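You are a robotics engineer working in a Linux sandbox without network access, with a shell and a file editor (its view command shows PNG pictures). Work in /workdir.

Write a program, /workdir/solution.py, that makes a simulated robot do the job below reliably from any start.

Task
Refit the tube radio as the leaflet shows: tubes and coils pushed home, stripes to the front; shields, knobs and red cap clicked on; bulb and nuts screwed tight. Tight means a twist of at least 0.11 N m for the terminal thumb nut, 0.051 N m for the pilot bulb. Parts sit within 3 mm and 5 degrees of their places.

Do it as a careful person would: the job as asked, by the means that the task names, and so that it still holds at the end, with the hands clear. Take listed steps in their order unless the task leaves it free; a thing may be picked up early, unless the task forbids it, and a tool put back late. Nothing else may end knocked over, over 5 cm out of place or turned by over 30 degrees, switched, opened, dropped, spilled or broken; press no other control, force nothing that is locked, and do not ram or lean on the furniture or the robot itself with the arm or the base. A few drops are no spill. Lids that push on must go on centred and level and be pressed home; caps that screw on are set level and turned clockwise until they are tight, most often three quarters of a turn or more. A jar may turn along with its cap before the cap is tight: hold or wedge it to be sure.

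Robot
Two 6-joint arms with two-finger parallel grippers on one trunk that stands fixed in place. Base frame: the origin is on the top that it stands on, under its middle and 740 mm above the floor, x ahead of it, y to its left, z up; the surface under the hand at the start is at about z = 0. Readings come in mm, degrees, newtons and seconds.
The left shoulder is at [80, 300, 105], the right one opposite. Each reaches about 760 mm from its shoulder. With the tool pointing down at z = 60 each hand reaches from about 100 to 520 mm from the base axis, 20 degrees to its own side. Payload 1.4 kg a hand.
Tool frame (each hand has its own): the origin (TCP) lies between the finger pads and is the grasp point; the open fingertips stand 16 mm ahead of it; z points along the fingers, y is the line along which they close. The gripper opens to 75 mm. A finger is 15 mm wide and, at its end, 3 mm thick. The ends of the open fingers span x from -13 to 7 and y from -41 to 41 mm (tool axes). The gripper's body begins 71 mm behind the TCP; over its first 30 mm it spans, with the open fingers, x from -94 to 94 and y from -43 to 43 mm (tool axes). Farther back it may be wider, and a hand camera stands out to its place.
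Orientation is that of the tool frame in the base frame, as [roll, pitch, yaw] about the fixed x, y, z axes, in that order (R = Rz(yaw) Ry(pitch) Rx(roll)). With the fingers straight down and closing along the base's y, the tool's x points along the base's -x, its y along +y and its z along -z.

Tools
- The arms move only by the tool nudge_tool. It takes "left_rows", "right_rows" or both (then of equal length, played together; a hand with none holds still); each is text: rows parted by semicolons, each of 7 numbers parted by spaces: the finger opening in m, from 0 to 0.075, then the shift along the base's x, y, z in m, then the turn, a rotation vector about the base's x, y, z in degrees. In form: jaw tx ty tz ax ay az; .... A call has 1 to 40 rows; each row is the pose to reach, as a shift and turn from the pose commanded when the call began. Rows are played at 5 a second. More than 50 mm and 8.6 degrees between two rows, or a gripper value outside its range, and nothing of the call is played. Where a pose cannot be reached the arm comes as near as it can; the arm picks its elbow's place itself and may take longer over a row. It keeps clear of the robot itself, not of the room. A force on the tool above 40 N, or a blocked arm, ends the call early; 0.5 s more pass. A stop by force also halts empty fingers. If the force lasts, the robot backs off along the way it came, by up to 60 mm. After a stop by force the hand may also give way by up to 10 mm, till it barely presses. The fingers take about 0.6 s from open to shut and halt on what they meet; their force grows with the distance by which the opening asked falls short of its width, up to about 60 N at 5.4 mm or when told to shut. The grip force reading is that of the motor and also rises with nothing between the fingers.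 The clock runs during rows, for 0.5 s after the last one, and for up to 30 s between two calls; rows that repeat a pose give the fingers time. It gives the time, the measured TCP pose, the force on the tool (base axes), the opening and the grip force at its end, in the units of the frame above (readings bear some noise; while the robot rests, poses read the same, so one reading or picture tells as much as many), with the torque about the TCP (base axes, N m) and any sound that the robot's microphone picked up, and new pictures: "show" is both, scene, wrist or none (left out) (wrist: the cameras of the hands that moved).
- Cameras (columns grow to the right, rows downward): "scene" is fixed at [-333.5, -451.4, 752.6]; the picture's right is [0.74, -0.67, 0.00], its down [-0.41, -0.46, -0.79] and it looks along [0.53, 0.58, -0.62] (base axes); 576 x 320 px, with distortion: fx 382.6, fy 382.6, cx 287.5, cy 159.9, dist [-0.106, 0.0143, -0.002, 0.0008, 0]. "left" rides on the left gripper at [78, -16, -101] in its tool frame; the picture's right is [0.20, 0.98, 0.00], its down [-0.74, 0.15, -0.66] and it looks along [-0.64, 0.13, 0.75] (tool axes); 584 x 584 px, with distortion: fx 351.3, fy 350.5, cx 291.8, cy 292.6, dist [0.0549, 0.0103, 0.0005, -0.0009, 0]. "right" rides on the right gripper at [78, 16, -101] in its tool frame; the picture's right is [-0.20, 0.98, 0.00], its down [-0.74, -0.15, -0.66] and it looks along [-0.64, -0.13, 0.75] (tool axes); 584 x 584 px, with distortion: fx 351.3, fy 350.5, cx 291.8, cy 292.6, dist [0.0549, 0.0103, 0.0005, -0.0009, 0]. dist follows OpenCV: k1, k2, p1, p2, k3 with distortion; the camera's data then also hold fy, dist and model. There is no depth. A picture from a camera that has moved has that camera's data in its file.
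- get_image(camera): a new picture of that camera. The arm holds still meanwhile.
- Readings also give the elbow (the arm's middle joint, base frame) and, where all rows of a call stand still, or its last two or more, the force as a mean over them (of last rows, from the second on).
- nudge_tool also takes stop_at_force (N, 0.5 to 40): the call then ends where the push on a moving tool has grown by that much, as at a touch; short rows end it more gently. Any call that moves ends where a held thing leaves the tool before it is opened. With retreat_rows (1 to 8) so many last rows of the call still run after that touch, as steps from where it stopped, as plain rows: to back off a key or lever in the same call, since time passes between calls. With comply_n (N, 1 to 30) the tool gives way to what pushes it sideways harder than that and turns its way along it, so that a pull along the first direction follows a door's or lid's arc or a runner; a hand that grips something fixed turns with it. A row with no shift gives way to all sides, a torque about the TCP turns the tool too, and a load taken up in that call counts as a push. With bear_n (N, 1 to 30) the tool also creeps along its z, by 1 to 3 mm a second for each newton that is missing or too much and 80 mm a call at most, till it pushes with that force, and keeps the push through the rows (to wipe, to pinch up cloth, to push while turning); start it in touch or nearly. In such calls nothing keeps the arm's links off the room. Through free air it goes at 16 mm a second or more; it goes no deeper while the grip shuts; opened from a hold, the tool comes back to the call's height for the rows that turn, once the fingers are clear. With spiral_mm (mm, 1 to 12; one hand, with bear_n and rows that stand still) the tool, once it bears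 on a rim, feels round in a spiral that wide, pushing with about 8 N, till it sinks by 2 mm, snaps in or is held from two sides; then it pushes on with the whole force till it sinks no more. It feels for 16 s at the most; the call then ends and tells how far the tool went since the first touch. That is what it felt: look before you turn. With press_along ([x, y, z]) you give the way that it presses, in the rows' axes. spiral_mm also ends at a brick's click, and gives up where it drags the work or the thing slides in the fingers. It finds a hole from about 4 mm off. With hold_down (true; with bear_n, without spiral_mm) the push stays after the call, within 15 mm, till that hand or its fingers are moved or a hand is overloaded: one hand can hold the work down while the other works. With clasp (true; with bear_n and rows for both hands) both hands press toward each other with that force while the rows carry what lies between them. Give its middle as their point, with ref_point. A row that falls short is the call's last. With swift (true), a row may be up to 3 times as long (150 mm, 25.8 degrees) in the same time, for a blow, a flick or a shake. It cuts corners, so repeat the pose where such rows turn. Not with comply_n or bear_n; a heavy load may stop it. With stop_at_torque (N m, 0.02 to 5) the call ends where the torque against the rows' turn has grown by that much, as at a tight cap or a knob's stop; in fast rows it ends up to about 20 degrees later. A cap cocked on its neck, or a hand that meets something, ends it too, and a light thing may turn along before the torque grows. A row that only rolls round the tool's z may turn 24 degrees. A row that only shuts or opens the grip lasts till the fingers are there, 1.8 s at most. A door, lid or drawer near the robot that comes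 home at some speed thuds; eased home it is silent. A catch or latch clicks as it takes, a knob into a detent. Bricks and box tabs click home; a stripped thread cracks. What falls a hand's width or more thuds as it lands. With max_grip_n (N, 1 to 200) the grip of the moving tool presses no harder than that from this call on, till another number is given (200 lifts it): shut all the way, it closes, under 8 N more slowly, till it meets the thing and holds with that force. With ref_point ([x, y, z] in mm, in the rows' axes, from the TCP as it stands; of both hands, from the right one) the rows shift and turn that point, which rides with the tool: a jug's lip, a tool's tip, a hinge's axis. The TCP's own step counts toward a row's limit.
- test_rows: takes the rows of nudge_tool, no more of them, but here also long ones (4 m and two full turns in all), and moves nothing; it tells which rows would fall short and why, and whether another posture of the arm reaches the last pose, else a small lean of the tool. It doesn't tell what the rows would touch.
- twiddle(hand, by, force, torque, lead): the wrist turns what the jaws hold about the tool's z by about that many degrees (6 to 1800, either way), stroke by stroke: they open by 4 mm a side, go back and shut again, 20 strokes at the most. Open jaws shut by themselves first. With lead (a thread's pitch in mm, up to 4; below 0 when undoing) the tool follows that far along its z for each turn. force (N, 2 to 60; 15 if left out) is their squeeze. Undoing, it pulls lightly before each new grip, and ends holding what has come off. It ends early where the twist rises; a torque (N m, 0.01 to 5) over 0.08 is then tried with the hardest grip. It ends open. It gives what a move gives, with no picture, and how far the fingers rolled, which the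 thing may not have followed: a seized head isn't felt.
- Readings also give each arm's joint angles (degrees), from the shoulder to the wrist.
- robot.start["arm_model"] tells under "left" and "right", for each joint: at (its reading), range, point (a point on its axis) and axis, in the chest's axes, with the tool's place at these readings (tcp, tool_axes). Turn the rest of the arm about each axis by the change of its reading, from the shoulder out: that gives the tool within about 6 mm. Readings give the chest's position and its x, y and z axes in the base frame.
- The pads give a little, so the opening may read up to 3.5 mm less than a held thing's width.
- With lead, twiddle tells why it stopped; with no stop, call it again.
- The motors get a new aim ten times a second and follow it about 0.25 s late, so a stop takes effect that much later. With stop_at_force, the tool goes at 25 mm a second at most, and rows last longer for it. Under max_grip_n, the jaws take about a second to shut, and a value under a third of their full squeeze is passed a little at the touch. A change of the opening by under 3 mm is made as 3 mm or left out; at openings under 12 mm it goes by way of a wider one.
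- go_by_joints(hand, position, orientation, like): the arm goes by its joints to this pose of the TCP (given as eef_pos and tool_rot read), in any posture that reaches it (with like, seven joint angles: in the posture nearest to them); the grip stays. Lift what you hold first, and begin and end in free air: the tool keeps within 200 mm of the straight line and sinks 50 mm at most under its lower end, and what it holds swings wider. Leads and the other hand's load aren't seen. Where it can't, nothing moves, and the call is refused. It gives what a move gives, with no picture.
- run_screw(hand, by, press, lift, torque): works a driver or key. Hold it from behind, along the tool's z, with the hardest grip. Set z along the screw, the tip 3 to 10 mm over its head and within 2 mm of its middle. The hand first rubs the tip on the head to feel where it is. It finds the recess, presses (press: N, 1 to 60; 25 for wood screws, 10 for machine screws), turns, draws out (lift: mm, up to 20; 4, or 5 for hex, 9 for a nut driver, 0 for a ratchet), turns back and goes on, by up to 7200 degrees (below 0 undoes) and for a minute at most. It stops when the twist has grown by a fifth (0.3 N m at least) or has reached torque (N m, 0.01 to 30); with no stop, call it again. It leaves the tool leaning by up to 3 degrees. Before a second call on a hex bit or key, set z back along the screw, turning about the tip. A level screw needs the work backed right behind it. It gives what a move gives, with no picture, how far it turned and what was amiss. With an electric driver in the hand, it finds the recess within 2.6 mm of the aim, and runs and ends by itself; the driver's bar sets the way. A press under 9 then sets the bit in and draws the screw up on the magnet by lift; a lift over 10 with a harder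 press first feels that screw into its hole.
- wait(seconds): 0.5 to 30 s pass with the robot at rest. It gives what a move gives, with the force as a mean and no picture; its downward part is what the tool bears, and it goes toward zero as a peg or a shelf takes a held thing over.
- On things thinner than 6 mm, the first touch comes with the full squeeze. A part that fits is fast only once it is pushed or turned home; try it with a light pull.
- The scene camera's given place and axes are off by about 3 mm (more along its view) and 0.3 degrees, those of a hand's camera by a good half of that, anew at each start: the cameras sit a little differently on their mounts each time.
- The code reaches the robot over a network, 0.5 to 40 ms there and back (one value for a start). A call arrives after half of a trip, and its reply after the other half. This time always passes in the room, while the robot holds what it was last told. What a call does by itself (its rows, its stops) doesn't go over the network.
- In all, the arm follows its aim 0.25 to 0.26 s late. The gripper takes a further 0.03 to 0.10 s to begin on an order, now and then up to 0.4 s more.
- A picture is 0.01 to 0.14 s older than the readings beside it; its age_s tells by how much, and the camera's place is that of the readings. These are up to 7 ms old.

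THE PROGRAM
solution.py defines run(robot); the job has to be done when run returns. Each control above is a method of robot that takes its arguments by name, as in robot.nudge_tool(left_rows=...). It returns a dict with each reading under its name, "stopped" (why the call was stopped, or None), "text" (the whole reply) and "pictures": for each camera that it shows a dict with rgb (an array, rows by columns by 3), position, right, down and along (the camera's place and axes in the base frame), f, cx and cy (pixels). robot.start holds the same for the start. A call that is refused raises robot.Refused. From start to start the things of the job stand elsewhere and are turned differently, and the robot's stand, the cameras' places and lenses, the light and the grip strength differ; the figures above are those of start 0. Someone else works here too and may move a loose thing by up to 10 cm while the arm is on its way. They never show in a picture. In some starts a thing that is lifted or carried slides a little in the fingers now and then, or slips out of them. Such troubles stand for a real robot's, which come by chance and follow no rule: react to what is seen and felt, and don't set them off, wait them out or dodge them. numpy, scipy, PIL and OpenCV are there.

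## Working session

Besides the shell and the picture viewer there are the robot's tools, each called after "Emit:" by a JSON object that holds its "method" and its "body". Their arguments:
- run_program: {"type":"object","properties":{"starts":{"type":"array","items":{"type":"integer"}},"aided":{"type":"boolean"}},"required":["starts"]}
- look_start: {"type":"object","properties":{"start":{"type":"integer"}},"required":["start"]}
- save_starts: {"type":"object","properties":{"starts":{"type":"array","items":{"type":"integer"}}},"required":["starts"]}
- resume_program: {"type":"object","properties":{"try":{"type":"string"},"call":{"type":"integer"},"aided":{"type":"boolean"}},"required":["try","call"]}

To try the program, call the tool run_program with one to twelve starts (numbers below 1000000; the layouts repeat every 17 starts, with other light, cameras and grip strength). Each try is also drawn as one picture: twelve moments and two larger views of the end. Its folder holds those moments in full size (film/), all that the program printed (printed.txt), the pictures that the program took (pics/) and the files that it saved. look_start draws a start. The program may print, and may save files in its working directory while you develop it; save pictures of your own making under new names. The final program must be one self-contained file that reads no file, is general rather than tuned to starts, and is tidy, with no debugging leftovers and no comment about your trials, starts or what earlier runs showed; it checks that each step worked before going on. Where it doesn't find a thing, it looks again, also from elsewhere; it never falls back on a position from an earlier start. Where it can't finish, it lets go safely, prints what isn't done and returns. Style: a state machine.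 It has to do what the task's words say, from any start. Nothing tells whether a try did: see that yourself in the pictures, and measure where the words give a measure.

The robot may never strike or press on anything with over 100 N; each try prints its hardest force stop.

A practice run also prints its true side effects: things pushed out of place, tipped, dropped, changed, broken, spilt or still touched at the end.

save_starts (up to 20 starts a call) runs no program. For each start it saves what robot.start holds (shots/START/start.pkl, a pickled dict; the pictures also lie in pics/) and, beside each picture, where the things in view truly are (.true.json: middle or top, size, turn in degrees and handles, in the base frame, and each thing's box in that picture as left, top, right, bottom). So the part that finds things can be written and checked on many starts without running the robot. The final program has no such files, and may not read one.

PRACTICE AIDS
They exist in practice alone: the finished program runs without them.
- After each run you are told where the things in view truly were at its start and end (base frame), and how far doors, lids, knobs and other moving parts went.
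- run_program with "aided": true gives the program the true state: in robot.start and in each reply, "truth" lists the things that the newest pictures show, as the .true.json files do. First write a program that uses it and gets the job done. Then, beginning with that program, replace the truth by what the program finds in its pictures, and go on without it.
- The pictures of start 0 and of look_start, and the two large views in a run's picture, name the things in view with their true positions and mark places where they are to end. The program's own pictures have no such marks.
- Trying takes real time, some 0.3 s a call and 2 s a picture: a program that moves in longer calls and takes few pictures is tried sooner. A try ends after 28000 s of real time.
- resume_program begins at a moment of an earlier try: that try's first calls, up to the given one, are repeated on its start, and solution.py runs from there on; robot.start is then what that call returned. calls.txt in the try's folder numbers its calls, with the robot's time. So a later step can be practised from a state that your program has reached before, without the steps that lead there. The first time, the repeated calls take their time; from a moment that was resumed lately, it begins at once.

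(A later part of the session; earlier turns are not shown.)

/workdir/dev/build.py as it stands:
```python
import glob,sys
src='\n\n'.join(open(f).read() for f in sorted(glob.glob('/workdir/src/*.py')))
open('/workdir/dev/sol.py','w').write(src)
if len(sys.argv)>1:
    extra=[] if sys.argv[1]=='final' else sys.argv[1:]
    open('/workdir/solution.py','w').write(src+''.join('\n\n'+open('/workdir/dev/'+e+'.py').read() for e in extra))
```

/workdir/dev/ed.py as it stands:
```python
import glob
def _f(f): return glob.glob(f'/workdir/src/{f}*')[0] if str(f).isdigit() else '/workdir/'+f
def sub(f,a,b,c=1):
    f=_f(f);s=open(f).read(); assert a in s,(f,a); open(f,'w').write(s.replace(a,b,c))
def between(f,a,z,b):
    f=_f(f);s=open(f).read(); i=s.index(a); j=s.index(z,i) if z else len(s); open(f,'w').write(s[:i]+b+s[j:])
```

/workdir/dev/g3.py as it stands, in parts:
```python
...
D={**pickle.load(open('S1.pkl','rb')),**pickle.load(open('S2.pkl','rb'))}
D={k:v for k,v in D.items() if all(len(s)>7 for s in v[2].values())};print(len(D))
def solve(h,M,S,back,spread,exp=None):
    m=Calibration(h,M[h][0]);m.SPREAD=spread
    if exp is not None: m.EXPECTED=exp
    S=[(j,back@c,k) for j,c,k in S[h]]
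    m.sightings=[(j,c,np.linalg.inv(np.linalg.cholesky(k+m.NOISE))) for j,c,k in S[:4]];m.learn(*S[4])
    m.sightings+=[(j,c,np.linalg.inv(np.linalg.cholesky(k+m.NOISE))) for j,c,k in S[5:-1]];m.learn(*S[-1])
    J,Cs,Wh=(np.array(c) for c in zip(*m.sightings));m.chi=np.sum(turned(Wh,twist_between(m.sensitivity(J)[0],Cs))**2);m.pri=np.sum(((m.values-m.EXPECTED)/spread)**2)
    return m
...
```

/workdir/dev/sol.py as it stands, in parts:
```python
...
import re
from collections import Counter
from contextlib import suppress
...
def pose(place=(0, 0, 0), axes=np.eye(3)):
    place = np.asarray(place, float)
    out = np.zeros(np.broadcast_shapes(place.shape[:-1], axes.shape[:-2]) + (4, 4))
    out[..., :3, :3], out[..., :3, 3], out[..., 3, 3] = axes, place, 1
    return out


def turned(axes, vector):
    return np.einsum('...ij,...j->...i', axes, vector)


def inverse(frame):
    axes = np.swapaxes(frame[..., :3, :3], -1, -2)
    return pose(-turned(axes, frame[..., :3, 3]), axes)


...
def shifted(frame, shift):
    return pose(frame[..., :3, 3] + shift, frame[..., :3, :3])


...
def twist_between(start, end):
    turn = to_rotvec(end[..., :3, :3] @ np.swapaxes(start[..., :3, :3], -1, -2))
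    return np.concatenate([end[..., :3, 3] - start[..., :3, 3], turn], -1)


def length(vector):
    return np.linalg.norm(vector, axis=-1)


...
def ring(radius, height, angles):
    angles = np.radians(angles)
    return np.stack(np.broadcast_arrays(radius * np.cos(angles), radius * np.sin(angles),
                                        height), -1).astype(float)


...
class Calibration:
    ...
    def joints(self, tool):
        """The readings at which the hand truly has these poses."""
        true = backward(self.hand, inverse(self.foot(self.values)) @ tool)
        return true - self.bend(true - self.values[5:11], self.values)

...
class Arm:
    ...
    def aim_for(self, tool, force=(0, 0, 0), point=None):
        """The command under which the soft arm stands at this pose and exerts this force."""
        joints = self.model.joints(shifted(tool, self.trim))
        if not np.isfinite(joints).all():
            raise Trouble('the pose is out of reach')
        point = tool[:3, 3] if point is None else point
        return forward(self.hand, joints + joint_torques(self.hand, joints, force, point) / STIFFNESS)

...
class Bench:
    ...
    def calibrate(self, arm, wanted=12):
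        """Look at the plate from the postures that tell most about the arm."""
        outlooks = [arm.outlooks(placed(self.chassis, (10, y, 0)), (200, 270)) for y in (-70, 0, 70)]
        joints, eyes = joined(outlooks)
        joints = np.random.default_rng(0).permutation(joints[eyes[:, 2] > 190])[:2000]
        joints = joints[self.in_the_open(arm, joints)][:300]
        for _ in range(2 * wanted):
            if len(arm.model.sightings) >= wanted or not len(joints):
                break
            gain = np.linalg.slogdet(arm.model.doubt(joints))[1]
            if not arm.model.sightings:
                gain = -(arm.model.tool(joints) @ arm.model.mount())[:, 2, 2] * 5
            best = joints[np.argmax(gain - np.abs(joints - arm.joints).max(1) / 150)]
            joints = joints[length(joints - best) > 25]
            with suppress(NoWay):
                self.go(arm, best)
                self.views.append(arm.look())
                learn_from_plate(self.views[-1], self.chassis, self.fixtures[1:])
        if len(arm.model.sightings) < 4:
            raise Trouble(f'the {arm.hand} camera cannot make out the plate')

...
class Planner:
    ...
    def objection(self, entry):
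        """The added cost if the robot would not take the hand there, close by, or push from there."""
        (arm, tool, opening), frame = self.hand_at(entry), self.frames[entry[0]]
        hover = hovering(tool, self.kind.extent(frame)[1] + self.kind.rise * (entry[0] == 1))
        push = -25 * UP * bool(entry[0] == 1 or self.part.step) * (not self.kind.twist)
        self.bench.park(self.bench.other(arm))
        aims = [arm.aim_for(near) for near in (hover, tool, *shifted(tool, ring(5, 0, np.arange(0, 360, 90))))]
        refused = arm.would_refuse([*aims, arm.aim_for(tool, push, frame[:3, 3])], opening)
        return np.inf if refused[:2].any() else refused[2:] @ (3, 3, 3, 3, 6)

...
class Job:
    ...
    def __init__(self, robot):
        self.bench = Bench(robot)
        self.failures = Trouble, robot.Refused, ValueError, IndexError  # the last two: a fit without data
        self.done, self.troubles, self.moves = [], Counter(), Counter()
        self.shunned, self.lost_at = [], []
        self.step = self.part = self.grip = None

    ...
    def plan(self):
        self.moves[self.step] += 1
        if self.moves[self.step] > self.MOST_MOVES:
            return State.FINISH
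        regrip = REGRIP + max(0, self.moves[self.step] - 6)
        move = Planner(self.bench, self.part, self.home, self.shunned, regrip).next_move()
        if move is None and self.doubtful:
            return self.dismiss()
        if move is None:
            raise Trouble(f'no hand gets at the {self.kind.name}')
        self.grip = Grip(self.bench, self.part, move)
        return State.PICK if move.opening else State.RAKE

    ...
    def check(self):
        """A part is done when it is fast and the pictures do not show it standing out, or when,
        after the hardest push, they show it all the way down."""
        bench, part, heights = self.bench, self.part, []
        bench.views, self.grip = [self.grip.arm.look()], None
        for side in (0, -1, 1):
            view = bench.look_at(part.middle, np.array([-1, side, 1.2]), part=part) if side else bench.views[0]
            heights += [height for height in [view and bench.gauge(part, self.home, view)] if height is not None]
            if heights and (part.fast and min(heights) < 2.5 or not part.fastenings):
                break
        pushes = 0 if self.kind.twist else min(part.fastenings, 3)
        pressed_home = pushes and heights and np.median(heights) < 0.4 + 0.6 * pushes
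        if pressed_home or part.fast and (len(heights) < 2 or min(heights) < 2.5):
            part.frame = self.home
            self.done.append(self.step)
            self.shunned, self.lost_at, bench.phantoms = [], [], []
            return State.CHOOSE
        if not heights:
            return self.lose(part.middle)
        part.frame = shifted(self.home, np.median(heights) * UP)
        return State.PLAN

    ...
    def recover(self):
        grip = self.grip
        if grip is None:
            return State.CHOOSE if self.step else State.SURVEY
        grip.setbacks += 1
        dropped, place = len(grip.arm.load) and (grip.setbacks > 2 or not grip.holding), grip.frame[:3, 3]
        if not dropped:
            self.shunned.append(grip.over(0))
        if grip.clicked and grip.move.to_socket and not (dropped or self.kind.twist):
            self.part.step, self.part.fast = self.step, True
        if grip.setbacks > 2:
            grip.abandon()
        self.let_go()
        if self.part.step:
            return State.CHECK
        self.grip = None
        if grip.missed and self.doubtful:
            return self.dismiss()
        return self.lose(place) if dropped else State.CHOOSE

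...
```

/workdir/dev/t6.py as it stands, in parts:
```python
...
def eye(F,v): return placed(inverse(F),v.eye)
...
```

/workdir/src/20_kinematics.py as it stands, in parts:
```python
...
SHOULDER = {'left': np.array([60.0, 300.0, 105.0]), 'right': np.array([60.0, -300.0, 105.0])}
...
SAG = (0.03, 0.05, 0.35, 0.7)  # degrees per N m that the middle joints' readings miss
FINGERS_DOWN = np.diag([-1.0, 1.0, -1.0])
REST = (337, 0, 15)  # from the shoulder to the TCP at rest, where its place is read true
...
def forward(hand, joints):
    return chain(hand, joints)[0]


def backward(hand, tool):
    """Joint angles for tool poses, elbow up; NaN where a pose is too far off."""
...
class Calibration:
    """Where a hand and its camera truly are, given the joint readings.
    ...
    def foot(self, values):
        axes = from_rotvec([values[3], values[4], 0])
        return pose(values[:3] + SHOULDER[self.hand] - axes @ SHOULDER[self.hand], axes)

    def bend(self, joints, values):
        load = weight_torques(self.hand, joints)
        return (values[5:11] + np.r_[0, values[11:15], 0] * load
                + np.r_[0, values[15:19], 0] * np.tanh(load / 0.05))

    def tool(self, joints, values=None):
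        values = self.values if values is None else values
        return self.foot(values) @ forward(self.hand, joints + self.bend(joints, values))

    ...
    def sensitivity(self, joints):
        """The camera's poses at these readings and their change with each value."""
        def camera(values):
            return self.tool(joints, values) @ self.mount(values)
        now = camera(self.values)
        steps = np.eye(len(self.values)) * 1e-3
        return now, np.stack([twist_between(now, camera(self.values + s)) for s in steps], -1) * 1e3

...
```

```bash
cd /workdir/dev; cat > g10.py <<'EOF'
from g3 import *
np.set_printoptions(precision=2)
def res(m,h):
    rest=SHOULDER[h]+REST;return m.tool(backward(h,pose(rest,FINGERS_DOWN)))[:3,3]-rest
sp=Calibration.SPREAD.copy();ex=Calibration.EXPECTED.copy()
sp2=sp.copy();sp2[3:8]=.2,.45,3,.45,.45;ex2=ex.copy();ex2[3:8]=0,-.95,0,.25,-.2
sp3=sp.copy();sp3[3:8]=.05,.2,3,.3,.3
for name,s,e,flt in (('old',sp,ex,0),('tight',sp2,ex2,0),('tight3',sp3,ex2,0),('tight+f',sp2,ex2,1)):
    R=[];V=[]
    for k,(C,W,S,M) in D.items():
        if flt: S={h:[x for x in S[h] if x[0][2]>-42 and x[0][3]<-14] for h in S}
        for h in SHOULDER:
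            if len(S[h])<6: print('few',k,h,len(S[h]));continue
            m=solve(h,M,S,inverse(W),s,e);R.append(np.r_[res(m,h),m.chi,m.pri]);V.append(m.values)
            if k=='047_start186' and h=='right':print(R[-1],len(S[h]))
    R=np.array(R);print(name,R.mean(0),R.std(0),np.abs(R).max(0));print(np.mean(V,0),'\n',np.std(V,0))
EOF
export OMP_NUM_THREADS=1 OPENBLAS_NUM_THREADS=1; python g10.py
```

```text
52
[ -1.94  -1.37  -4.41 336.96  19.52] 12
old [-0.27 -0.13  0.07 45.74 10.7 ] [ 0.47  0.91  0.84 58.3   5.57] [  1.94   2.73   4.41 336.96  32.85]
[ 1.7  -0.63 -2.3  -0.04 -0.95 -0.02  0.26 -0.22  0.28  0.12 -0.31  0.04  0.04  0.35  0.67  0.06  0.06  0.09  0.07 -0.68 -0.05 -0.21 -0.02 -0.    0.  ] 
 [11.27  2.72  2.39  0.18  0.31  0.39  0.31  0.31  2.63  1.46  2.04  0.01  0.01  0.06  0.09  0.    0.    0.03  0.04  1.69  1.16  1.5   0.1   0.11  0.02]
[ -1.41  -1.72  -3.46 352.78  21.91] 12
tight [-0.24 -0.15  0.11 46.41 11.09] [ 0.44  0.89  0.74 59.57  5.81] [  1.71   2.52   3.46 352.78  33.81]
[ 1.7  -0.66 -2.27 -0.03 -0.95 -0.01  0.26 -0.23  0.28  0.12 -0.31  0.04  0.04  0.35  0.67  0.06  0.06  0.09  0.07 -0.68 -0.05 -0.2  -0.02 -0.    0.  ] 
 [11.26  2.74  2.4   0.13  0.29  0.39  0.26  0.22  2.64  1.46  2.04  0.01  0.01  0.06  0.09  0.01  0.01  0.03  0.03  1.69  1.16  1.52  0.1   0.11  0.02]
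[ -0.53  -1.89  -1.92 380.85  28.43] 12
tight3 [-0.21 -0.15  0.19 49.01 13.25] [ 0.42  0.87  0.64 61.89  6.87] [  1.81   2.45   2.16 380.85  37.58]
[ 1.72 -0.66 -2.21 -0.01 -0.94 -0.01  0.25 -0.22  0.27  0.12 -0.31  0.04  0.04  0.34  0.65  0.06  0.06  0.09  0.07 -0.68 -0.05 -0.22 -0.02 -0.    0.  ] 
 [11.21  2.73  2.38  0.05  0.25  0.4   0.21  0.15  2.65  1.45  2.04  0.01  0.02  0.06  0.14  0.02  0.01  0.03  0.03  1.69  1.16  1.55  0.1   0.11  0.02]
few 028_start68 left 4
few 028_start73 left 5
few 028_start74 left 5
few 028_start84 left 5
few 033_start100 left 5
few 033_start101 left 4
few 033_start91 left 5
few 033_start95 left 5
few 033_start99 left 5
few 047_start186 left 5
[-0.9  -1.32 -1.93 19.51 14.32] 7
few 026_start60 left 4
few 026_start62 right 5
few 026_start63 right 5
few 026_start64 right 5
few 026_start65 left 5
few 026_start66 left 3
few 026_start67 left 5
few 036_start124 left 5
few 036_start132 right 5
few 036_start134 left 3
few 040_start164 right 5
few 042_start165 right 5
few 042_start171 left 4
tight+f [-0.32 -0.17  0.18 18.31  9.81] [ 0.54  0.94  0.79 10.69  5.11] [ 1.91  2.78  2.32 66.25 26.34]
[ 2.33 -0.72 -2.13 -0.02 -0.96  0.03  0.28 -0.2   0.43  0.02 -0.42  0.04  0.05  0.32  0.68  0.06  0.06  0.07  0.07 -0.66 -0.2  -0.21 -0.02  0.01  0.  ] 
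 [10.61  2.95  2.11  0.12  0.28  0.41  0.25  0.2   2.51  1.55  2.17  0.01  0.01  0.05  0.08  0.01  0.01  0.02  0.04  1.69  1.16  1.21  0.1   0.11  0.02]
```

```bash
cd /workdir/dev; cat > e49.py <<'EOF'
from ed import *
between(20,"    EXPECTED = np.r_[","    NOISE =",'''    EXPECTED = np.r_[0, 0, 0, 0, -0.95, 0, 0.25, -0.2, 0, 0, 0, SAG, np.full(4, 0.06), np.zeros(6)]
    SPREAD = np.r_[25, 25, 8, 0.15, 0.35, 3, 0.4, 0.35, 3, 3, 3, 0.02, 0.03, 0.1, 0.2,
                   np.full(4, 0.08), 1.5, 1.5, 1.5, 0.12, 0.12, 0.12]
''')
between(20,"            self.covariance = np.linalg.inv(normal)","    def move_world",'''            heights = [self.rest_error(self.values + s)[2] / 0.4 for s in np.eye(len(pull) + 1, len(pull)) * 1e-3]
            slope = (heights[:-1] - heights[-1]) * 1e3
            self.covariance = np.linalg.inv(normal + np.outer(slope, slope))
            self.values = self.values + self.covariance @ (pull - slope * heights[-1])

    def rest_error(self, values):
        rest = pose(SHOULDER[self.hand] + REST, FINGERS_DOWN)
        return (self.tool(backward(self.hand, rest), values) - rest)[:3, 3]

    def landmarks(self):
        """Points on the table under the hand at rest: by the readings, and by this calibration."""
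        under, angles = (SHOULDER[self.hand] + REST) * (1, 1, 0), np.arange(0, 360, 90)
        true = under + self.rest_error(self.values) * (1, 1, 0)
        return under + ring(60, 0, angles), true + ring(60, 0, angles + self.values[5])

''')
EOF
python e49.py; python build.py
cat > g11.py <<'EOF'
from g3 import *
np.set_printoptions(precision=1)
R=[];A=[]
for k,(C,W,S,M) in D.items():
    for h in SHOULDER:
        m=solve(h,M,S,inverse(W),Calibration.SPREAD);m.solve();R.append(np.r_[m.rest_error(m.values),m.chi,m.pri])
        J,Cs,Wh=(np.array(c) for c in zip(*m.sightings));r=twist_between(m.sensitivity(J)[0],Cs);c=np.sum(turned(Wh,r)**2,1)
        q=backward(h,shifted(forward(h,J),m.values[:3]))
        if c.max()>60 and k[:3] in ('047','033'):
            print(k,h,m.values[:3],m.values[8:11],R[-1])
            for i in np.argsort(-c): print('   ',round(c[i]),r[i],J[i],q[i]-J[i],forward(h,J[i])[:3,3]-SHOULDER[h],(m.tool(J[i])-forward(h,J[i]))[:3,3])
R=np.array(R);np.set_printoptions(precision=2);print(R.mean(0),R.std(0),np.abs(R).max(0))
EOF
export OMP_NUM_THREADS=1 OPENBLAS_NUM_THREADS=1; python g11.py | sed 's/  */ /g'
```

```text
52
033_start101 right [-21.5 -5.6 3. ] [-5.1 0. -2.6] [ -0.2 -1.5 -0.1 257. 12.1]
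 215 [ 5.1 1.2 -0.9 -0.2 -0.2 -0.2] [ 52.9 49.3 -45.4 -43.2 33.9 -77.3] [ 1.6 -6.5 10.9 -5.2 -1. -1.5] [248. 540.3 63.7] [-16.3 7.2 9.7]
 26 [ 1.6 -0.1 -0.9 -0. -0. -0.1] [ 55.7 39.7 -49.1 -12.3 14.2 60.4] [ 1.9 -6.1 9.5 -3.9 -0.7 -1.9] [273.5 407.8 67. ] [-14.7 11.8 6.8]
 4 [-0.7 0. -0.4 0. -0. 0. ] [ 55.4 37.6 -44.8 -14.4 14.3 97. ] [ 1.9 -5.7 8.6 -3.4 -0.7 -1.9] [291.8 420.9 72.8] [-14.3 10.4 8.4]
 2 [ 0.2 0.1 -0.5 0. -0. -0. ] [ 80.1 27.2 -15.9 -36.8 -32.5 90. ] [ 2.8 -1.6 1.5 1.8 -1.2 -3. ] [206. 446.2 73.7] [-23.1 8.9 6.2]
 2 [-0.4 -0.2 0.1 -0. 0. -0.1] [ 58.1 34.8 -31.7 -35.4 15.7 96.1] [ 2. -4.6 6.6 -2.5 -1.1 -1.7] [290.5 471.7 58.6] [-16.3 9. 10.6]
 2 [-0.2 -0.3 0.1 0. 0.1 0.1] [ 60.7 39.8 -49.8 -13. 1. -106.8] [ 2.1 -5.5 8.5 -3. -0.8 -1.9] [218.1 479.7 88.4] [-14.3 12.9 10.2]
 2 [ 0.1 -0.4 0.2 0. 0. 0. ] [ 80.4 28.8 -19.3 -34.8 -32.9 53.3] [ 2.8 -1.6 1.6 1.7 -1.1 -3. ] [194.8 431.8 63.1] [-23.7 10.9 4.1]
 1 [-0.2 0.2 0.4 -0. -0. 0. ] [ 80.8 44.4 -44.1 -27.1 -31.9 92.1] [ 2.5 -2.3 3.1 0.6 -1.1 -2.6] [209.8 510.8 76.6] [-23.6 8.9 5.6]
 1 [-0.3 -0.1 -0.1 -0. 0. 0. ] [ 75.3 21.5 -0.2 -64.3 -19. 100.6] [ 2.7 -2.3 2.3 0.7 -1.8 -2.1] [224.5 479.5 59.5] [-22.2 6.7 11.6]
 1 [-0.2 0.2 0.2 -0. -0. 0. ] [ 64. 20.4 -1.3 -64. 1.1 -106.7] [ 2.4 -3.2 3.6 -0.4 -1.7 -1.7] [196.6 506.2 63.2] [-17.9 8. 16.2]
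 1 [ 0. 0. 0.2 0. 0.1 -0. ] [ 43.7 29.5 -21.2 -33.6 32.9 -89.8] [ 1.5 -5.1 7. -2.7 -0.6 -1.6] [260.5 425. 82.3] [-12. 7.2 8.6]
 1 [ 0.1 0.4 0.1 -0. 0. -0. ] [ 71.9 37.6 -38.1 -32.5 -15.6 -95.9] [ 2.4 -3.3 4.6 -0.7 -1.3 -2.1] [177.5 534.5 67.1] [-19.5 13.1 12.2]
047_start186 right [-23.2 -5.7 4.9] [-5.5 0. -2.4] [ -0.3 -3. -0.6 405.2 15.9]
 228 [ 5.3 1.2 -0.9 -0.2 -0.2 -0.4] [ 50.3 47. -50.1 -23.8 31.9 -92.4] [ 1.7 -7.5 12. -5.5 -0.8 -1.8] [250.5 497.8 83.2] [-12.4 8.5 6.7]
 83 [ 3.5 1.4 -0.5 -0.1 0. -0.1] [ 53.8 49.1 -45.6 -42.3 33.8 -77. ] [ 1.8 -6.7 10.8 -5. -1.1 -1.6] [238.6 542.1 65.1] [-15.1 7.5 8.1]
 36 [ 1.1 -0.8 -0.7 0. -0. -0.3] [ 54.1 42.8 -45.4 -23.4 18.2 84.7] [ 1.9 -6.3 9.5 -3.8 -0.9 -1.8] [311.1 448.4 42.8] [-13.4 10.2 7.5]
 20 [-1.4 0.4 -0.1 -0. -0.1 0.2] [ 81.2 40.4 -27.2 -23.9 -44.2 89.2] [ 2.8 -1.4 1.2 3. -0.5 -3.9] [218.4 444.8 44. ] [-23. 8.5 0.7]
 8 [-0.4 -0.8 0.2 -0. 0.1 0. ] [ 61.5 37.7 -45.8 -14.8 1. -106.5] [ 2.4 -5. 7.1 -2.1 -0.9 -2.2] [208.6 479. 87.5] [-13.4 13.7 9.6]
 6 [-0.1 -0.2 -0.3 0.1 0.1 0. ] [ 44.8 28.5 -19.2 -34.5 33.1 -89.6] [ 1.7 -5.3 6.7 -2.4 -0.7 -1.9] [249.1 427. 80.1] [-11.1 7.2 7.8]
 5 [-0.1 0.2 -0. 0.1 0.1 0. ] [ 40.6 38.5 -33.7 -21.8 35.3 -82.5] [ 1.4 -6.4 9.2 -3.8 -0.4 -1.7] [280.7 413.5 67.7] [-9.6 6.9 4.5]
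 5 [ 0. -0.7 0.1 -0. 0. 0.1] [ 81.7 27.4 -16.8 -35.9 -33. 53. ] [ 3. -1.5 0.8 2.5 -1.3 -3.3] [184. 430.3 61. ] [-23.7 11.7 3.8]
 4 [ 0.3 0.2 -0.1 0.1 -0. 0.1] [ 64.6 24.6 -16.3 -36.2 -12.5 -35.8] [ 2.7 -3.3 3.5 0.4 -1.2 -2.4] [208. 413.7 34. ] [-16.5 15.4 8.4]
 4 [ 0.4 -0.2 0.2 0. -0.1 -0.1] [ 75. 36. -25.9 -54.5 -16.6 -112.7] [ 2.6 -2.8 3.2 0.2 -1.8 -1.9] [166.2 587.3 65.6] [-20.4 9.8 14.5]
 3 [ 0.4 0.3 -0.5 0. 0.1 0. ] [ 56.8 39.7 -49.2 -12.1 14.2 42.5] [ 2.2 -6.1 9.1 -3.5 -0.8 -2.1] [252.8 407.6 65.4] [-13.8 13.2 5.4]
 3 [-0.5 -0. -0.3 0. 0. 0. ] [ 65. 19.5 -0.6 -63.9 0.9 -107. ] [ 2.7 -3.3 3.3 0.1 -1.9 -1.9] [186.8 506.3 65.1] [-17.3 8.4 16.2]
[-0.22 -0.15 0.05 47.92 10.11] [ 0.4 0.87 0.23 63.16 4.84] [ 1.86 2.97 0.91 405.22 26.32]
```

```bash
cd /workdir/dev; cat > g12.py <<'EOF'
import g3
from g3 import *
np.set_printoptions(precision=1)
class C3(Calibration):
    cap=8.6;mode=0
    def tool(s,joints,values=None):
        v=s.values if values is None else values
        d=backward(s.hand,shifted(forward(s.hand,joints),v[:3]))-joints
        n=np.abs(d).max(-1) if s.mode==0 else length(d)
        q=joints+d*np.minimum(1,s.cap/np.maximum(n,1e-6))[...,None]
        return s.foot(np.r_[0,0,0,v[3:]])@forward(s.hand,q+s.bend(q,v))
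bad=[(k,h) for k,(C,W,S,M) in D.items() for h in SHOULDER if solve(h,M,S,inverse(W),Calibration.SPREAD).chi>80];print(bad)
for k,h in bad:
    C,W,S,M=D[k];m=solve(h,M,S,inverse(W),Calibration.SPREAD)
    if h=='right' and int(k.split('start')[1])%17==16: continue
    J,Cs,Wh=(np.array(c) for c in zip(*m.sightings));r=twist_between(m.sensitivity(J)[0],Cs);c=np.sum(turned(Wh,r)**2,1);q=backward(h,shifted(forward(h,J),m.values[:3]))
    for i in np.argsort(-c)[:2]: print(k,h,round(c[i]),r[i],J[i],q[i]-J[i])
g3.Calibration=C3
for mode,cap in ((0,99),(0,9.5),(0,8.6),(0,8),(0,7),(1,12),(1,11),(1,10)):
    C3.cap,C3.mode=cap,mode
    print(mode,cap,[round(solve(h,D[k][3],D[k][2],inverse(D[k][1]),C3.SPREAD).chi) for k,h in bad])
EOF
export OMP_NUM_THREADS=1 OPENBLAS_NUM_THREADS=1; python g12.py | sed 's/  */ /g'
```

```text
52
[('028_start84', 'right'), ('033_start101', 'right'), ('047_start186', 'right'), ('047_start189', 'right'), ('026_start60', 'left'), ('026_start67', 'right'), ('036_start128', 'left')]
047_start189 right 24 [ 1.1 -1. -0.4 0. 0. -0.3] [ 29.1 11.4 3. -37.4 34.3 -67.4] [ 0.3 -0.3 0.5 -0.4 -0.1 -0.4]
047_start189 right 18 [ 0.7 -0.8 -0.2 0.1 0.1 -0.2] [ 41.5 35. -37.7 -13. 28.9 52.2] [ 0.3 -0.3 0.6 -0.5 -0.1 -0.3]
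026_start60 left 194 [ 6.2 -0. -1.2 -0.1 0.1 -0.1] [ 75.7 -25.2 42.4 -9.7 -48.5 30.4] [ 8.5 2.1 -0.8 7.8 1.8 -12.3]
026_start60 left 26 [ 1.8 0.4 -0.5 0. -0. -0.1] [ 40.9 -25.7 42.3 -13.9 -48.8 36.1] [ 6.2 -1.6 0.9 7.7 0.7 -9.3]
036_start128 left 56 [ 2.7 0.1 -0.5 -0.1 -0.1 0.1] [ 60.2 -22.4 40.8 -30.6 -48.6 56.3] [ 7. 0.3 -0.5 8.3 -1. -10.6]
036_start128 left 9 [-0.7 -0.7 0.3 0.2 -0. 0.2] [-52.7 6.3 11.1 -6.7 40.3 -55.7] [-3.8 -2.5 2.8 2.7 -0.8 4.8]
0 99 [276, 253, 411, 96, 321, 323, 121]
0 9.5 [50, 53, 103, 96, 172, 91, 77]
0 8.6 [46, 44, 120, 96, 100, 85, 63]
0 8 [53, 50, 143, 96, 73, 91, 67]
0 7 [85, 77, 205, 96, 84, 124, 96]
1 12 [49, 51, 108, 96, 85, 87, 64]
1 11 [46, 47, 127, 96, 83, 86, 73]
1 10 [59, 58, 164, 96, 108, 99, 94]
```

```bash
cd /workdir/dev; cat > e50.py <<'EOF'
from ed import *
sub(20,"    def landmarks(self):",'''    def holds_for(self, joints):
        """Stretched or folded far, an arm with a large error in its wrist does not follow the model."""
        shift = -self.rest_error(np.pad(self.values[8:11], (8, 14)))
        return np.abs(backward(self.hand, shifted(forward(self.hand, joints), shift)) - joints).max(-1) < 8

    def landmarks(self):''')
sub(65,"best = joints[np.argmax(gain - np.abs(joints - arm.joints).max(1) / 150)]","best = joints[np.argmax(gain + 9 * arm.model.holds_for(joints) - np.abs(joints - arm.joints).max(1) / 150)]")
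EOF
python e50.py; python build.py; awk 'length>120' sol.py; sed -n '/def learn(self/,$p' ../src/20*; grep -n "pilot bulb" -A14 ../runs/047_start186/log.txt | grep -E "MOVE|refit|close|meas|TROUBLE" | head -30; echo; grep -h -A9 "^MOVE pilot" ../runs/0[34]*/log.txt | grep close | awk '{print $8}' | sort -n | uniq -c | tr '\n' ' '
```

```text
    def learn(self, joints, camera, covariance):
        """Take in one more measured camera pose."""
        whiten = np.linalg.inv(np.linalg.cholesky(covariance + self.NOISE))
        self.sightings.append((joints, camera, whiten))
        self.solve()

    def solve(self):
        joints, cameras, whiten = (np.array(column) for column in zip(*self.sightings))
        for step in range(3):
            now, change = self.sensitivity(joints)
            miss, change = turned(whiten, twist_between(now, cameras)), whiten @ change
            robust = step > 0 or len(joints) > 6
            weight = 1 / (1 + robust * np.sum(miss ** 2, -1) / 30)
            normal = np.einsum('n,nij,nik->jk', weight, change, change) + np.diag(self.SPREAD ** -2)
            pull = (np.einsum('n,nij,ni->j', weight, change, miss)
                    + (self.EXPECTED - self.values) / self.SPREAD ** 2)
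            heights = [self.rest_error(self.values + s)[2] / 0.4 for s in np.eye(len(pull) + 1, len(pull)) * 1e-3]
            slope = (heights[:-1] - heights[-1]) * 1e3
            self.covariance = np.linalg.inv(normal + np.outer(slope, slope))
            self.values = self.values + self.covariance @ (pull - slope * heights[-1])

    def rest_error(self, values):
        rest = pose(SHOULDER[self.hand] + REST, FINGERS_DOWN)
        return (self.tool(backward(self.hand, rest), values) - rest)[:3, 3]

    def holds_for(self, joints):
        """Stretched or folded far, an arm with a large error in its wrist does not follow the model."""
        shift = -self.rest_error(np.pad(self.values[8:11], (8, 14)))
        return np.abs(backward(self.hand, shifted(forward(self.hand, joints), shift)) - joints).max(-1) < 8

    def landmarks(self):
        """Points on the table under the hand at rest: by the readings, and by this calibration."""
        under, angles = (SHOULDER[self.hand] + REST) * (1, 1, 0), np.arange(0, 360, 90)
        true = under + self.rest_error(self.values) * (1, 1, 0)
        return under + ring(60, 0, angles), true + ring(60, 0, angles + self.values[5])

    def move_world(self, change):
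        """Shift and turn, on the table, all that the arm has seen."""
        back = np.kron(np.eye(2), change[:3, :3].T)
        self.sightings = [(joints, change @ camera, whiten @ back) for joints, camera, whiten in self.sightings]
        self.values[:3] = placed(change, SHOULDER[self.hand] + self.values[:3]) - SHOULDER[self.hand]
        self.values[5] += heading(change[:3, 0])
        self.solve()
134:MOVE pilot bulb 860 cost 9.7 right pitch -54 [485.2 -165.4 7.5] -> [230. 120. 52.] True wider 0 cpu 0.1
136-  refit 99 [-4.6 -4.3 -0.7 0. -0. -1.2] 0.79 False T[6.6 4.4 1.2] y23/114 t90/90
138:MOVE pilot bulb 865 cost 9.9 right pitch -54 [480.4 -169.4 6.8] -> [230. 120. 52.] True wider 0 cpu 0.1
140-  refit 100 [-0.1 0.1 -0.2 -0. -0. -0.5] 0.80 False T[6.7 4.2 1.3] y23/113 t90/90
141-  refit 101 [-1.3 -0.8 -0.6 -0. 0. -0.3] 0.79 False T[8.1 5. 1.9] y23/113 t90/90
142-  close [1.9 -0. -0.3 -0.2 0.1 0.2] 11.9 trim [0.1 0.2 -5.]
143-  meas 102 [-0.9 0. -0.6 -0. -0.6 -0.] 0.89/9 T[8.1 5.1 0.8] y76/-78 t90/90 
145-  meas 103 [0.5 -0.1 0.3 0. 0.3 0.] 0.69/8 T[3.2 -0.1 -4.5] y-180/-90 t6/0 
147-  meas 104 [-0.3 -0. -0.1 0. -0.1 -0.] 0.70/8 T[4.1 -0.5 -5.] y-180/-90 t6/0 
157:TROUBLE insert pilot bulb Trouble('stopped in row 5 (right hand): the held thing left the tool; the commanded pose is now the measured one')
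180:MOVE pilot bulb 976 cost 13.7 left pitch -60 [370.3 220.6 57.5] -> [230. 120. 52.] True wider 0 cpu 0.1
182-  refit 115 [0.3 -1.2 0.1 -0. -0. 0.1] 0.56 False T[0.4 1.6 0.4] y-157/24 t90/90
183-  refit 116 [-0.7 -1. 0.1 0. 0. -1.] 0.62 False T[0.8 2.5 0.3] y-157/23 t90/90
184-  close [-0.8 -0. -0.5 0.2 0. -0.1] 13.3 trim [-0.8 0.1 -2.3]
185-  meas 117 [0.1 0.1 0. -0. -0. -0.] 0.86/19 T[-0.3 1.6 0.1] y-156/89 t90/90 
187-  meas 118 [-0. -0.1 0. 0. -0.1 -0.] 0.78/17 T[-1.1 -0.1 0.7] y106/-70 t0/1 
189-  meas 119 [-0. 0.2 -0. -0. 0. 0.] 0.85/19 T[-0. -0.2 0.5] y105/-70 t0/1 
210:MOVE pilot bulb 1044 cost 0.4 left pitch 0 [230. 120. 71.1] -> [230. 120. 56.1] True wider 0 cpu 0.1
212-  refit 122 [-0.4 0.7 -0. 0. 0. 0.] 0.60 False T[0.4 -0.7 1.] y95/-90 t0/0
213-  refit 123 [-0.8 -0.4 -0.1 0. 0. 0.] 0.63 False T[1.2 -0.3 1.] y95/-90 t0/0
214-  close [0.9 -0. 0.1 0. 0.1 0.1] 13.3 trim [-0.1 -1.4 -1.7]

      1 11.9       1 12.9       1 13.1       8 13.2      21 13.3       6 13.4      12 13.5       4 13.6       2 13.7       2 13.8       3 13.9       4 14.0       2 14.1       1 29.1 
```

```bash
cd /workdir/dev; python build.py hook kk hook3 lim7
```

```text
(no output)
```

Emit:
{"method": "run_program", "body": {"starts": [186,189], "aided": true}}

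```text
start 186: the program ran to its end; ended at 1108 s after 1145 calls; force stops 0; side effects: none; picture: runs/048_start186/film.png
truly, at the start (base frame, mm): terminal thumb nut middle [491.0, 299.0, 7.0], turned -99.0 degrees; pilot bulb middle [514.0, -173.0, 8.0], turned 23.0 degrees; red bulb cap middle [481.0, 213.0, 14.0], turned 18.0 degrees; small knob middle [175.0, 74.0, 10.0], turned 83.0 degrees; large knob middle [189.0, -211.0, 10.0], turned 136.0 degrees; small knob middle [562.0, 31.0, 10.0], turned -45.0 degrees; red coil middle [381.0, -62.0, 41.0], turned -82.0 degrees; yellow coil middle [389.0, -121.0, 41.0], turned -82.0 degrees; blue coil middle [373.0, -2.0, 41.0], turned -82.0 degrees; slim tube middle [282.0, 640.0, 50.0], turned -83.0 degrees; tube shield middle [69.0, 120.0, 20.0], turned 158.0 degrees; tube shield middle [229.0, 15.0, 20.0], turned 172.0 degrees; power tube middle [364.0, 544.0, 62.0], turned -83.0 degrees; radio chassis middle [325.0, 260.0, 53.0], turned -90.0 degrees; leaflet middle [619.0, 280.0, 133.0], turned -90.0 degrees; speaker middle [630.0, -300.0, 80.0], turned -102.0 degrees
truly, at the end (base frame, mm): terminal thumb nut middle [257.0, 412.0, 63.0], turned 150.0 degrees; terminal thumb nut middle [257.0, 362.0, 63.0], turned 132.0 degrees; pilot bulb middle [257.0, 112.0, 67.0], turned 180.0 degrees; small knob middle [175.0, 74.0, 10.0], turned 83.0 degrees; yellow coil middle [389.0, -121.0, 41.0], turned -82.0 degrees; slim tube middle [282.0, 640.0, 50.0], turned -83.0 degrees; slim tube middle [291.0, 570.0, 50.0], turned -83.0 degrees; tube shield middle [69.0, 120.0, 20.0], turned 158.0 degrees; tube shield middle [229.0, 15.0, 20.0], turned 172.0 degrees; power tube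 middle [348.0, 683.0, 62.0], turned -83.0 degrees; power tube middle [364.0, 544.0, 62.0], turned -83.0 degrees; rectifier tube middle [356.0, 613.0, 63.0], turned -83.0 degrees; tube holder middle [321.0, 609.0, 10.0], turned -83.0 degrees; radio chassis middle [325.0, 260.0, 53.0], turned -90.0 degrees; coil holder middle [384.0, -86.0, 10.0], turned -82.0 degrees; speaker middle [630.0, -300.0, 80.0], turned -102.0 degrees
Not done: red cap, large knob, small knob, small knob, blue coil, yellow coil, red coil, slim tube, slim tube, tube shield, tube shield, rectifier tube, power tube, power tube.

start 189: the program ran to its end; ended at 1427 s after 1589 calls; force stops 0; side effects: none; picture: runs/048_start189/film.png
truly, at the start (base frame, mm): terminal thumb nut middle [477.0, 236.0, 7.0], turned 56.0 degrees; terminal thumb nut middle [389.0, 397.0, 7.0], turned 157.0 degrees; pilot bulb middle [238.0, -128.0, 8.0], turned 66.0 degrees; small knob middle [486.0, -13.0, 10.0], turned -76.0 degrees; large knob middle [165.0, 292.0, 10.0], turned 95.0 degrees; small knob middle [450.0, -372.0, 10.0], turned -17.0 degrees; red coil middle [415.0, -150.0, 41.0], turned -90.0 degrees; yellow coil middle [492.0, -253.0, 17.0], turned -90.0 degrees; blue coil middle [415.0, -90.0, 41.0], turned -90.0 degrees; slim tube middle [242.0, 449.0, 50.0], turned -79.0 degrees; tube shield middle [303.0, -204.0, 20.0], turned -55.0 degrees; tube shield middle [331.0, -97.0, 20.0], turned 133.0 degrees; power tube middle [317.0, 428.0, 62.0], turned -79.0 degrees; rectifier tube middle [304.0, 496.0, 63.0], turned -79.0 degrees; coil holder middle [415.0, -175.0, 10.0], turned -90.0 degrees; radio chassis middle [325.0, 160.0, 53.0], turned -90.0 degrees
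truly, at the end (base frame, mm): terminal thumb nut middle [257.0, 312.0, 63.0], turned -22.0 degrees; terminal thumb nut middle [257.0, 262.0, 63.0], turned 146.0 degrees; red bulb cap middle [257.0, 12.0, 70.0], turned -111.0 degrees; small knob middle [257.0, 72.0, 63.0], turned -126.0 degrees; large knob middle [257.0, 136.0, 63.0], turned 65.0 degrees; small knob middle [257.0, 202.0, 63.0], turned 35.0 degrees; red coil middle [415.0, -150.0, 41.0], turned -90.0 degrees; blue coil middle [415.0, -90.0, 41.0], turned -90.0 degrees; slim tube middle [228.0, 517.0, 50.0], turned -79.0 degrees; slim tube middle [242.0, 449.0, 50.0], turned -79.0 degrees; tube shield middle [331.0, -97.0, 20.0], turned 133.0 degrees; power tube middle [290.0, 565.0, 62.0], turned -79.0 degrees; power tube middle [317.0, 428.0, 62.0], turned -79.0 degrees; rectifier tube middle [304.0, 496.0, 63.0], turned -79.0 degrees; tube holder middle [269.0, 490.0, 10.0], turned -79.0 degrees; coil holder middle [415.0, -175.0, 10.0], turned -90.0 degrees
PICK: the fingers do not get round the large knob.
PICK: the fingers do not get round the large knob.
PICK: the fingers do not get round the large knob.
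Not done: blue coil, yellow coil, red coil, slim tube, slim tube, tube shield, tube shield, rectifier tube, power tube, power tube.
```

```bash
cd /workdir/runs; grep -E "world|stock|TROUBLE|STOP|^MOVE|^DONE|refused|refit|close" 048_start186/log.txt | cut -c1-170; echo; grep -E "world|stock|TROUBLE|STOP|refused" 048_start189/log.txt | cut -c1-200 | head -12;  sed -n '/^MOVE large/,/^DONE . large/p' 048_start189/log.txt | grep -vE "look|push|CHOOSE|INSPECT|PLAN" | cut -c1-170 | head -90
```

```text
world [-15. -4. 0. 0. 0. 0.] [-30. -420. 690. 880.]
world [1.5 -2. 0. 0. 0. 0.2] [-30. -420. 730. 940.]
world [0.1 1. 0. 0. 0. -0.] [-60. -430. 730. 950.]
  stock +redcap84 +larkno79 +smakno77 +thunut77 +blucoi76 +smakno75 +thunut72 +pilbul72 +slitub72 +slitub69 +yelcoi68 +redcoi68 +powtub63 +rectub62 +powtub60 +tubshi55 +t
  stock +thunut80 -thunut77 missing []
MOVE thumb nut 260 cost 0.2 left pitch 0 [491.5 300.4 7.] -> [257.4 412.8 56.] True wider 0 cpu 0.1
  refit 52 [-0.1 -0.2 -0.2 0. 0. 0.] 0.69 False T[-0.2 -0.6 0.2] y-99/90 t0/0
  refit 53 [0.3 -1.1 -0.1 0. 0. 0.] 0.25 False T[-0.5 0.5 0.3] y-99/90 t0/0
  close [1. -0. 1.1 0. -0.2 -0.2] 19.0 trim [-0.7 0.4 -2.7]
DONE 1 thumb nut 534 True T[-0. 0. 0.] y150/-90 t0/0
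  stock +thunut83 -thunut72 missing []
MOVE thumb nut 546 cost 22.0 left pitch -12 [111.9 403.7 7.] -> [140. 620. 0.] False wider 0 cpu 0.3
  refit 72 [0.3 0.2 0. 0. 0. 0.] 0.68 False T[0.1 0. -0.] y120/-90 t0/0
  refit 73 [-0.3 -0.3 0. 0. 0. 0.] 0.70 False T[0.4 0.4 -0.1] y120/-90 t0/0
  close [1.2 0. -0.3 0. 0.3 -0.1] 19.0 trim [0.6 -0.5 -2.]
  stock +thunut74![140. 621. 7.] -thunut83![140. 620. 7.] missing []
MOVE thumb nut 595 cost 0.2 left pitch 0 [140.5 620.8 7.] -> [257.3 362.8 56.] True wider 0 cpu 0.1
  refit 78 [-0.1 -0.7 -0.2 0. 0. 0.] 0.63 False T[0.2 -0.2 0.2] y110/-90 t0/0
  refit 79 [-0.4 0.5 -0.1 0. 0. 0.] 0.66 False T[0.5 -0.7 0.2] y110/-90 t0/0
  close [0.3 -0. 1.1 0. -0.3 -0.] 19.0 trim [1.6 -1. -2.7]
DONE 2 thumb nut 864 True T[-0. 0. 0.] y132/-90 t0/0
  stock +pilbul76 -pilbul72 missing []
MOVE pilot bulb 873 cost 9.7 right pitch -54 [514.6 -174.2 7.5] -> [257.1 112.8 52.] True wider 0 cpu 0.1
  refit 98 [-0.7 -0.9 -0.1 0. -0. -0.8] 0.79 False T[0.1 2.5 0.6] y23/114 t90/90
  refit 99 [-0.1 -0.8 -0.2 0. -0. 0.3] 0.80 False T[0.2 3.4 0.8] y23/114 t90/90
  close [1.3 -0. 0.3 -0. 0.8 0.] 13.3 trim [-1.3 1.5 -3.2]
MOVE pilot bulb 942 cost 0.6 left pitch 0 [257.1 112.8 69.8] -> [257.1 112.8 54.8] True wider 0 cpu 0.1
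  refit 105 [-0. 0.9 0. 0. 0. 0.] 0.60 False T[0. -0.9 2.2] y-178/-90 t0/0
  refit 106 [-0.3 0. -0. 0. 0. 0.] 0.63 False T[0.3 -0.9 2.2] y-178/-90 t0/0
  close [0.1 0. 0.9 -0. 0. -0.] 13.3 trim [0.3 -1. -3.7]
DONE 3 pilot bulb 1105 True T[-0. 0. 0.] y180/-90 t0/0

world [-15. -12. 0. 0. 0. 0.] [-30. -640. 870. 820.]
world [4.4 -6.1 0. 0. 0. 0.8] [-30. -530. 740. 850.]
  refused right [80.9 24.1 -41.4 -35.5 -45.6 36.6] [83.8 34.9 -22.8 -25.3 -45.4 58.9]
world [0.2 0.1 0. 0. 0. 0.] [-60. -530. 730. 850.]
  stock +thunut82 +redcap81 +redcoi76 +larkno76 +smakno75 +pilbul73 +thunut71 +blucoi71 +smakno70 +powtub68 +yelcoi65 +tubshi60 +slitub59 +tubshi57 +rectub56 +slitub55 +powtub51 missing []
  stock +thunut76 -thunut82 missing []
  stock +thunut73 -thunut71 missing []
  stock +pilbul68 -pilbul73 missing []
  stock +redcap70 -redcap81 missing []
  stock +larkno81 -larkno76 missing []
TROUBLE pick large knob Trouble('the fingers do not get round the large knob')
  stock +larkno66 -larkno81 missing []
MOVE large knob 1064 cost 30.7 left pitch -24 [165.7 292.6 10.1] -> [257.1 136.2 53.] True wider 0 cpu 0.5
 PICK  1064.1 real 1071 cpu 60
  refit 123 [-0. 0.4 -0.1 0. 0. 0.] 0.68 False T[-0.6 -0.8 0.1] y95/90 t0/0
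  SHORT left [0.1 0. -31.6 -0. 0. -0.] [43.3 -14.5 51.1 -18.3 -16.9 37.4]
TROUBLE pick large knob Trouble('the fingers do not get round the large knob')
 RECOVER  1074.2 real 1076 cpu 60
  stock +larkno66 -larkno81 missing []
  insp 125 0.81 (0.66, '[-0. 0.1 0.]', 'T[-0.6 -0.9 0.1] y95/90 t0/0')
MOVE large knob 1094 cost 35.2 left pitch -24 [165.7 293.1 9.9] -> [257.1 136.2 53.] True wider 0 cpu 0.5
 PICK  1093.9 real 1090 cpu 63
  refit 126 [-0. -0.7 -0.1 0. 0. 0.] 0.69 False T[-0.6 -0.2 0.2] y95/90 t0/0
  SHORT left [1.7 -0.1 -4.9 -0.3 -0. 0.2] [43.1 -15.6 50.5 -16.8 -16.8 37.3]
  SHORT left [2.7 0.2 -40.2 -0.3 0. 0.2] [43. -15.3 50.8 -17.5 -16.9 37.7]
TROUBLE pick large knob Trouble('the fingers do not get round the large knob')
 RECOVER  1101.3 real 1095 cpu 63
  stock +smakno76 -smakno75 missing []
  insp 128 0.75 (0.76, '[-1.3 -0.2 0.]', 'T[1.1 0.9 -0.1] y-17/-90 t0/0')
MOVE small knob 1112 cost 4.8 right pitch 36 [449.1 -372.7 10.1] -> [257.1 202.2 53.] True wider 0 cpu 0.1
 PICK  1112.5 real 1105 cpu 65
  refit 129 [0.1 -0.2 0.2 0. 0. 0.] 0.74 False T[1. 1. -0.3] y-17/-90 t0/0
  refit 130 [-0.4 0.1 0. 0. 0. 0.] 0.46 False T[1.4 0.9 -0.3] y-17/-90 t0/0
  close [-0.7 -0. -1.2 -0. -0.2 -0.] 23.9 trim [-1.5 -1. -1.9]
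  meas 131 [-0.1 0.1 -0.1 -0. -0.1 0.] 0.59/41 T[0.8 1. -0.3] y-17/-90 t1/1 
 INSERT  1128.6 real 1116 cpu 65
  meas 132 [0.2 -0. -0.1 0. 0.7 -0.] 0.79/54 T[-0.8 1.4 -0.2] y33/-40 t0/1 
  plate [0.9 -0.8 0.1 -0.2 0.1 -0.3]
  meas 133 [-0.1 0. 0. -0. -0.4 0.] 0.73/50 T[0.7 0.7 -0.1] y33/-40 t0/1 
  plate [-0.1 -0.7 0.3 -0. -0.1 -0.1]
  line [1. -0.2 1.1] trim [-0.6 0.7 1.8] 1150
  touched [-0.6 -0.8 0.8]
  meas 134 [0.1 0.1 0.2 -0. -0.3 0.] 0.75/50 T[0.8 1.5 -0.8] y33/-40 t0/0 
  plate [-0.2 -0.8 -0. -0.1 0.1 0.1]
  line [-0. 0.6 -0.5] trim [0.5 0.2 0.9] 1179
  feel 2 1 [-0.1 -1.2 2.6]
 FASTEN  1189.2 real 1181 cpu 66
  heard snap
 CHECK  1212.8 real 1214 cpu 66
  gauge 135 0.2 T[0. 0. -0.] y35/-90 t0/0
DONE 5 small knob 1214 True T[0. 0. -0.] y35/-90 t0/0
  stock +smakno73 -smakno70 missing []
  insp 137 0.70 (0.73, '[-0.8 -0. 0.]', 'T[0.6 0.5 -0.1] y-76/-90 t0/0')
MOVE small knob 1227 cost 2.0 left pitch 30 [485.6 -13.3 10.1] -> [257.1 72.2 53.] True wider 0 cpu 0.1
 PICK  1227.4 real 1226 cpu 68
  refit 138 [1.5 -0.9 -0.2 0. 0. 0.] 0.57 False T[-0.9 1.4 0.1] y-76/-90 t0/0
  refit 139 [-0.1 -0.2 -0.1 0. 0. 0.] 0.34 False T[-0.9 1.7 0.2] y-76/-90 t0/0
  close [-0.5 0. -0.2 -0.1 0.2 -0.2] 23.8 trim [1.4 0.8 -1.5]
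  meas 140 [0.5 0.1 0.2 -0.1 -0.2 0.] 0.67/46 T[-0.6 1.8 0.2] y-76/-90 t0/0 
 INSERT  1251.8 real 1244 cpu 69
  meas 141 [0. -0. -0. 0. 0.1 -0.] 0.71/50 T[0.3 1.2 -0.2] y-126/-140 t0/0 
  plate [0.5 -0.3 0.2 0. 0. 0.]
  meas 142 [-0. -0. 0. 0.1 -0.2 -0.] 0.74/53 T[-0.4 0.4 0.3] y-126/-140 t0/0 
  plate [0.8 0.1 0.3 0. -0. 0.]
  line [0.1 -0.4 -0.5] trim [1.6 1.9 -0.6] 1270
  touched [0.7 0.8 0.9]
  meas 143 [0.2 -0.2 0.2 0.1 -0.2 -0.1] 0.77/56 T[-0.5 0. -0.6] y-126/-140 t0/1 
  plate [0.4 -0.2 0.2 0. 0. 0.]
  line [0.2 0.6 0.9] trim [1.1 1.1 -0.8] 1293
  feel 2 1 [1.2 0.2 4.5]
 FASTEN  1301.6 real 1302 cpu 69
  heard snap
 CHECK  1312.6 real 1318 cpu 69
  gauge 144 0.2 T[0. 0. -0.] y-126/-90 t0/0
DONE 6 small knob 1313 True T[0. 0. -0.] y-126/-90 t0/0
  stock +larkno71 -larkno66 missing []
  insp 146 0.66 (0.71, '[-0.2 0.8 0.2]', 'T[-0.4 -1. -0.1] y95/-90 t0/0')
MOVE large knob 1336 cost 30.8 left pitch -24 [165.5 293.2 10.1] -> [257.1 136.2 53.] True wider 0 cpu 0.4
 PICK  1336.0 real 1335 cpu 72
  refit 147 [-0.1 -1. -0.1 0. 0. 0.] 0.66 False T[-0.3 -0. 0.1] y95/-90 t0/0
  SHORT left [0.9 0.1 -30.7 -0.4 -0.1 0.] [43. -15. 51.6 -18.6 -16.9 37.8]
TROUBLE pick large knob Trouble('the fingers do not get round the large knob')
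 RECOVER  1343.6 real 1340 cpu 72
  stock +larkno80 -larkno71 missing []
  insp 149 0.71 (0.8, '[0.2 0.4 0.1]', 'T[-0.4 -0.4 -0.1] y95/-90 t0/0')
MOVE large knob 1355 cost 35.5 left pitch 6 [165.6 292.5 10.1] -> [257.1 136.2 53.] True wider 0 cpu 0.4
 PICK  1354.8 real 1350 cpu 75
  refit 150 [-0.3 -0.1 0. 0. 0. 0.] 0.78 False T[-0.2 -0.3 -0.1] y95/-90 t0/0
  refit 151 [0.3 -0.2 0. 0. 0. 0.] 0.65 False T[-0.5 -0. -0.1] y95/-90 t0/0
  close [0. -0. 0.3 -0. -0. -0.1] 35.9 trim [0. 0. 0.]
  meas 152 [-0.7 -0. -0.6 0.1 -0. -0.] 0.83/82 T[-0.1 0.4 -0.1] y95/-90 t0/0 
 INSERT  1371.2 real 1362 cpu 75
  meas 153 [0. 0. 0. -0.1 -0.1 0.] 0.88/86 T[-1.3 0.9 0.] y65/-119 t0/0 
  plate [0.3 -0.3 0.2 0. -0.1 -0.]
  meas 154 [-0. 0. 0. 0. -0.1 -0.] 0.80/78 T[-0.7 0.1 0.4] y65/-120 t0/0 
  plate [0.2 -0.1 0.4 0. -0.1 -0.1]
  line [-0.5 -0.3 -0.5] trim [-0.4 0.1 -0.7] 1390
  touched [-0.6 -0. 1.]
  meas 155 [0.2 -0.2 0. 0.1 0.3 -0.] 0.86/83 T[-0.1 0.9 -0.5] y65/-120 t1/1 
  plate [0.2 -0.4 0.2 -0. -0.1 -0.]
  line [-0.4 -0. 0.7] trim [-0.4 0.1 -0.7] 1403
  feel 2 1 [0.9 0.6 3.1]
```

```bash
cd /workdir/dev; cat > e51.py <<'EOF'
from ed import *
sub(70,'''        aims = [arm.aim_for(near) for near in (hover, tool, *shifted(tool, ring(5, 0, np.arange(0, 360, 90))))]
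''','''        around = ring(np.tile((2, 5), 4), 0, np.arange(0, 360, 45))
        aims = [arm.aim_for(near) for near in (hover, tool, *shifted(tool, around))]
''')
sub(70,"refused[2:] @ (3, 3, 3, 3, 6)","refused[2:] @ ((8, 3) * 4 + (6,))")
sub(90,"self.shunned, self.lost_at = [], []","self.shunned, self.lost_at = defaultdict(list), []")
sub(90,"self.home, self.shunned, regrip","self.home, self.shunned[self.kind], regrip")
sub(90,"self.shunned, self.lost_at, bench.phantoms = [], [], []","self.lost_at, bench.phantoms = [], []")
sub(90,"self.shunned.append(","self.shunned[self.kind].append(")
sub('00',"from collections import Counter","from collections import Counter, defaultdict")
EOF
python e51.py; python build.py hook kk hook3; awk 'length>120' sol.py; df -h /workdir | tail -1; du -sh ../runs
```

```text
/dev/vda        252G   22G   60G  27% /
20G	../runs
```

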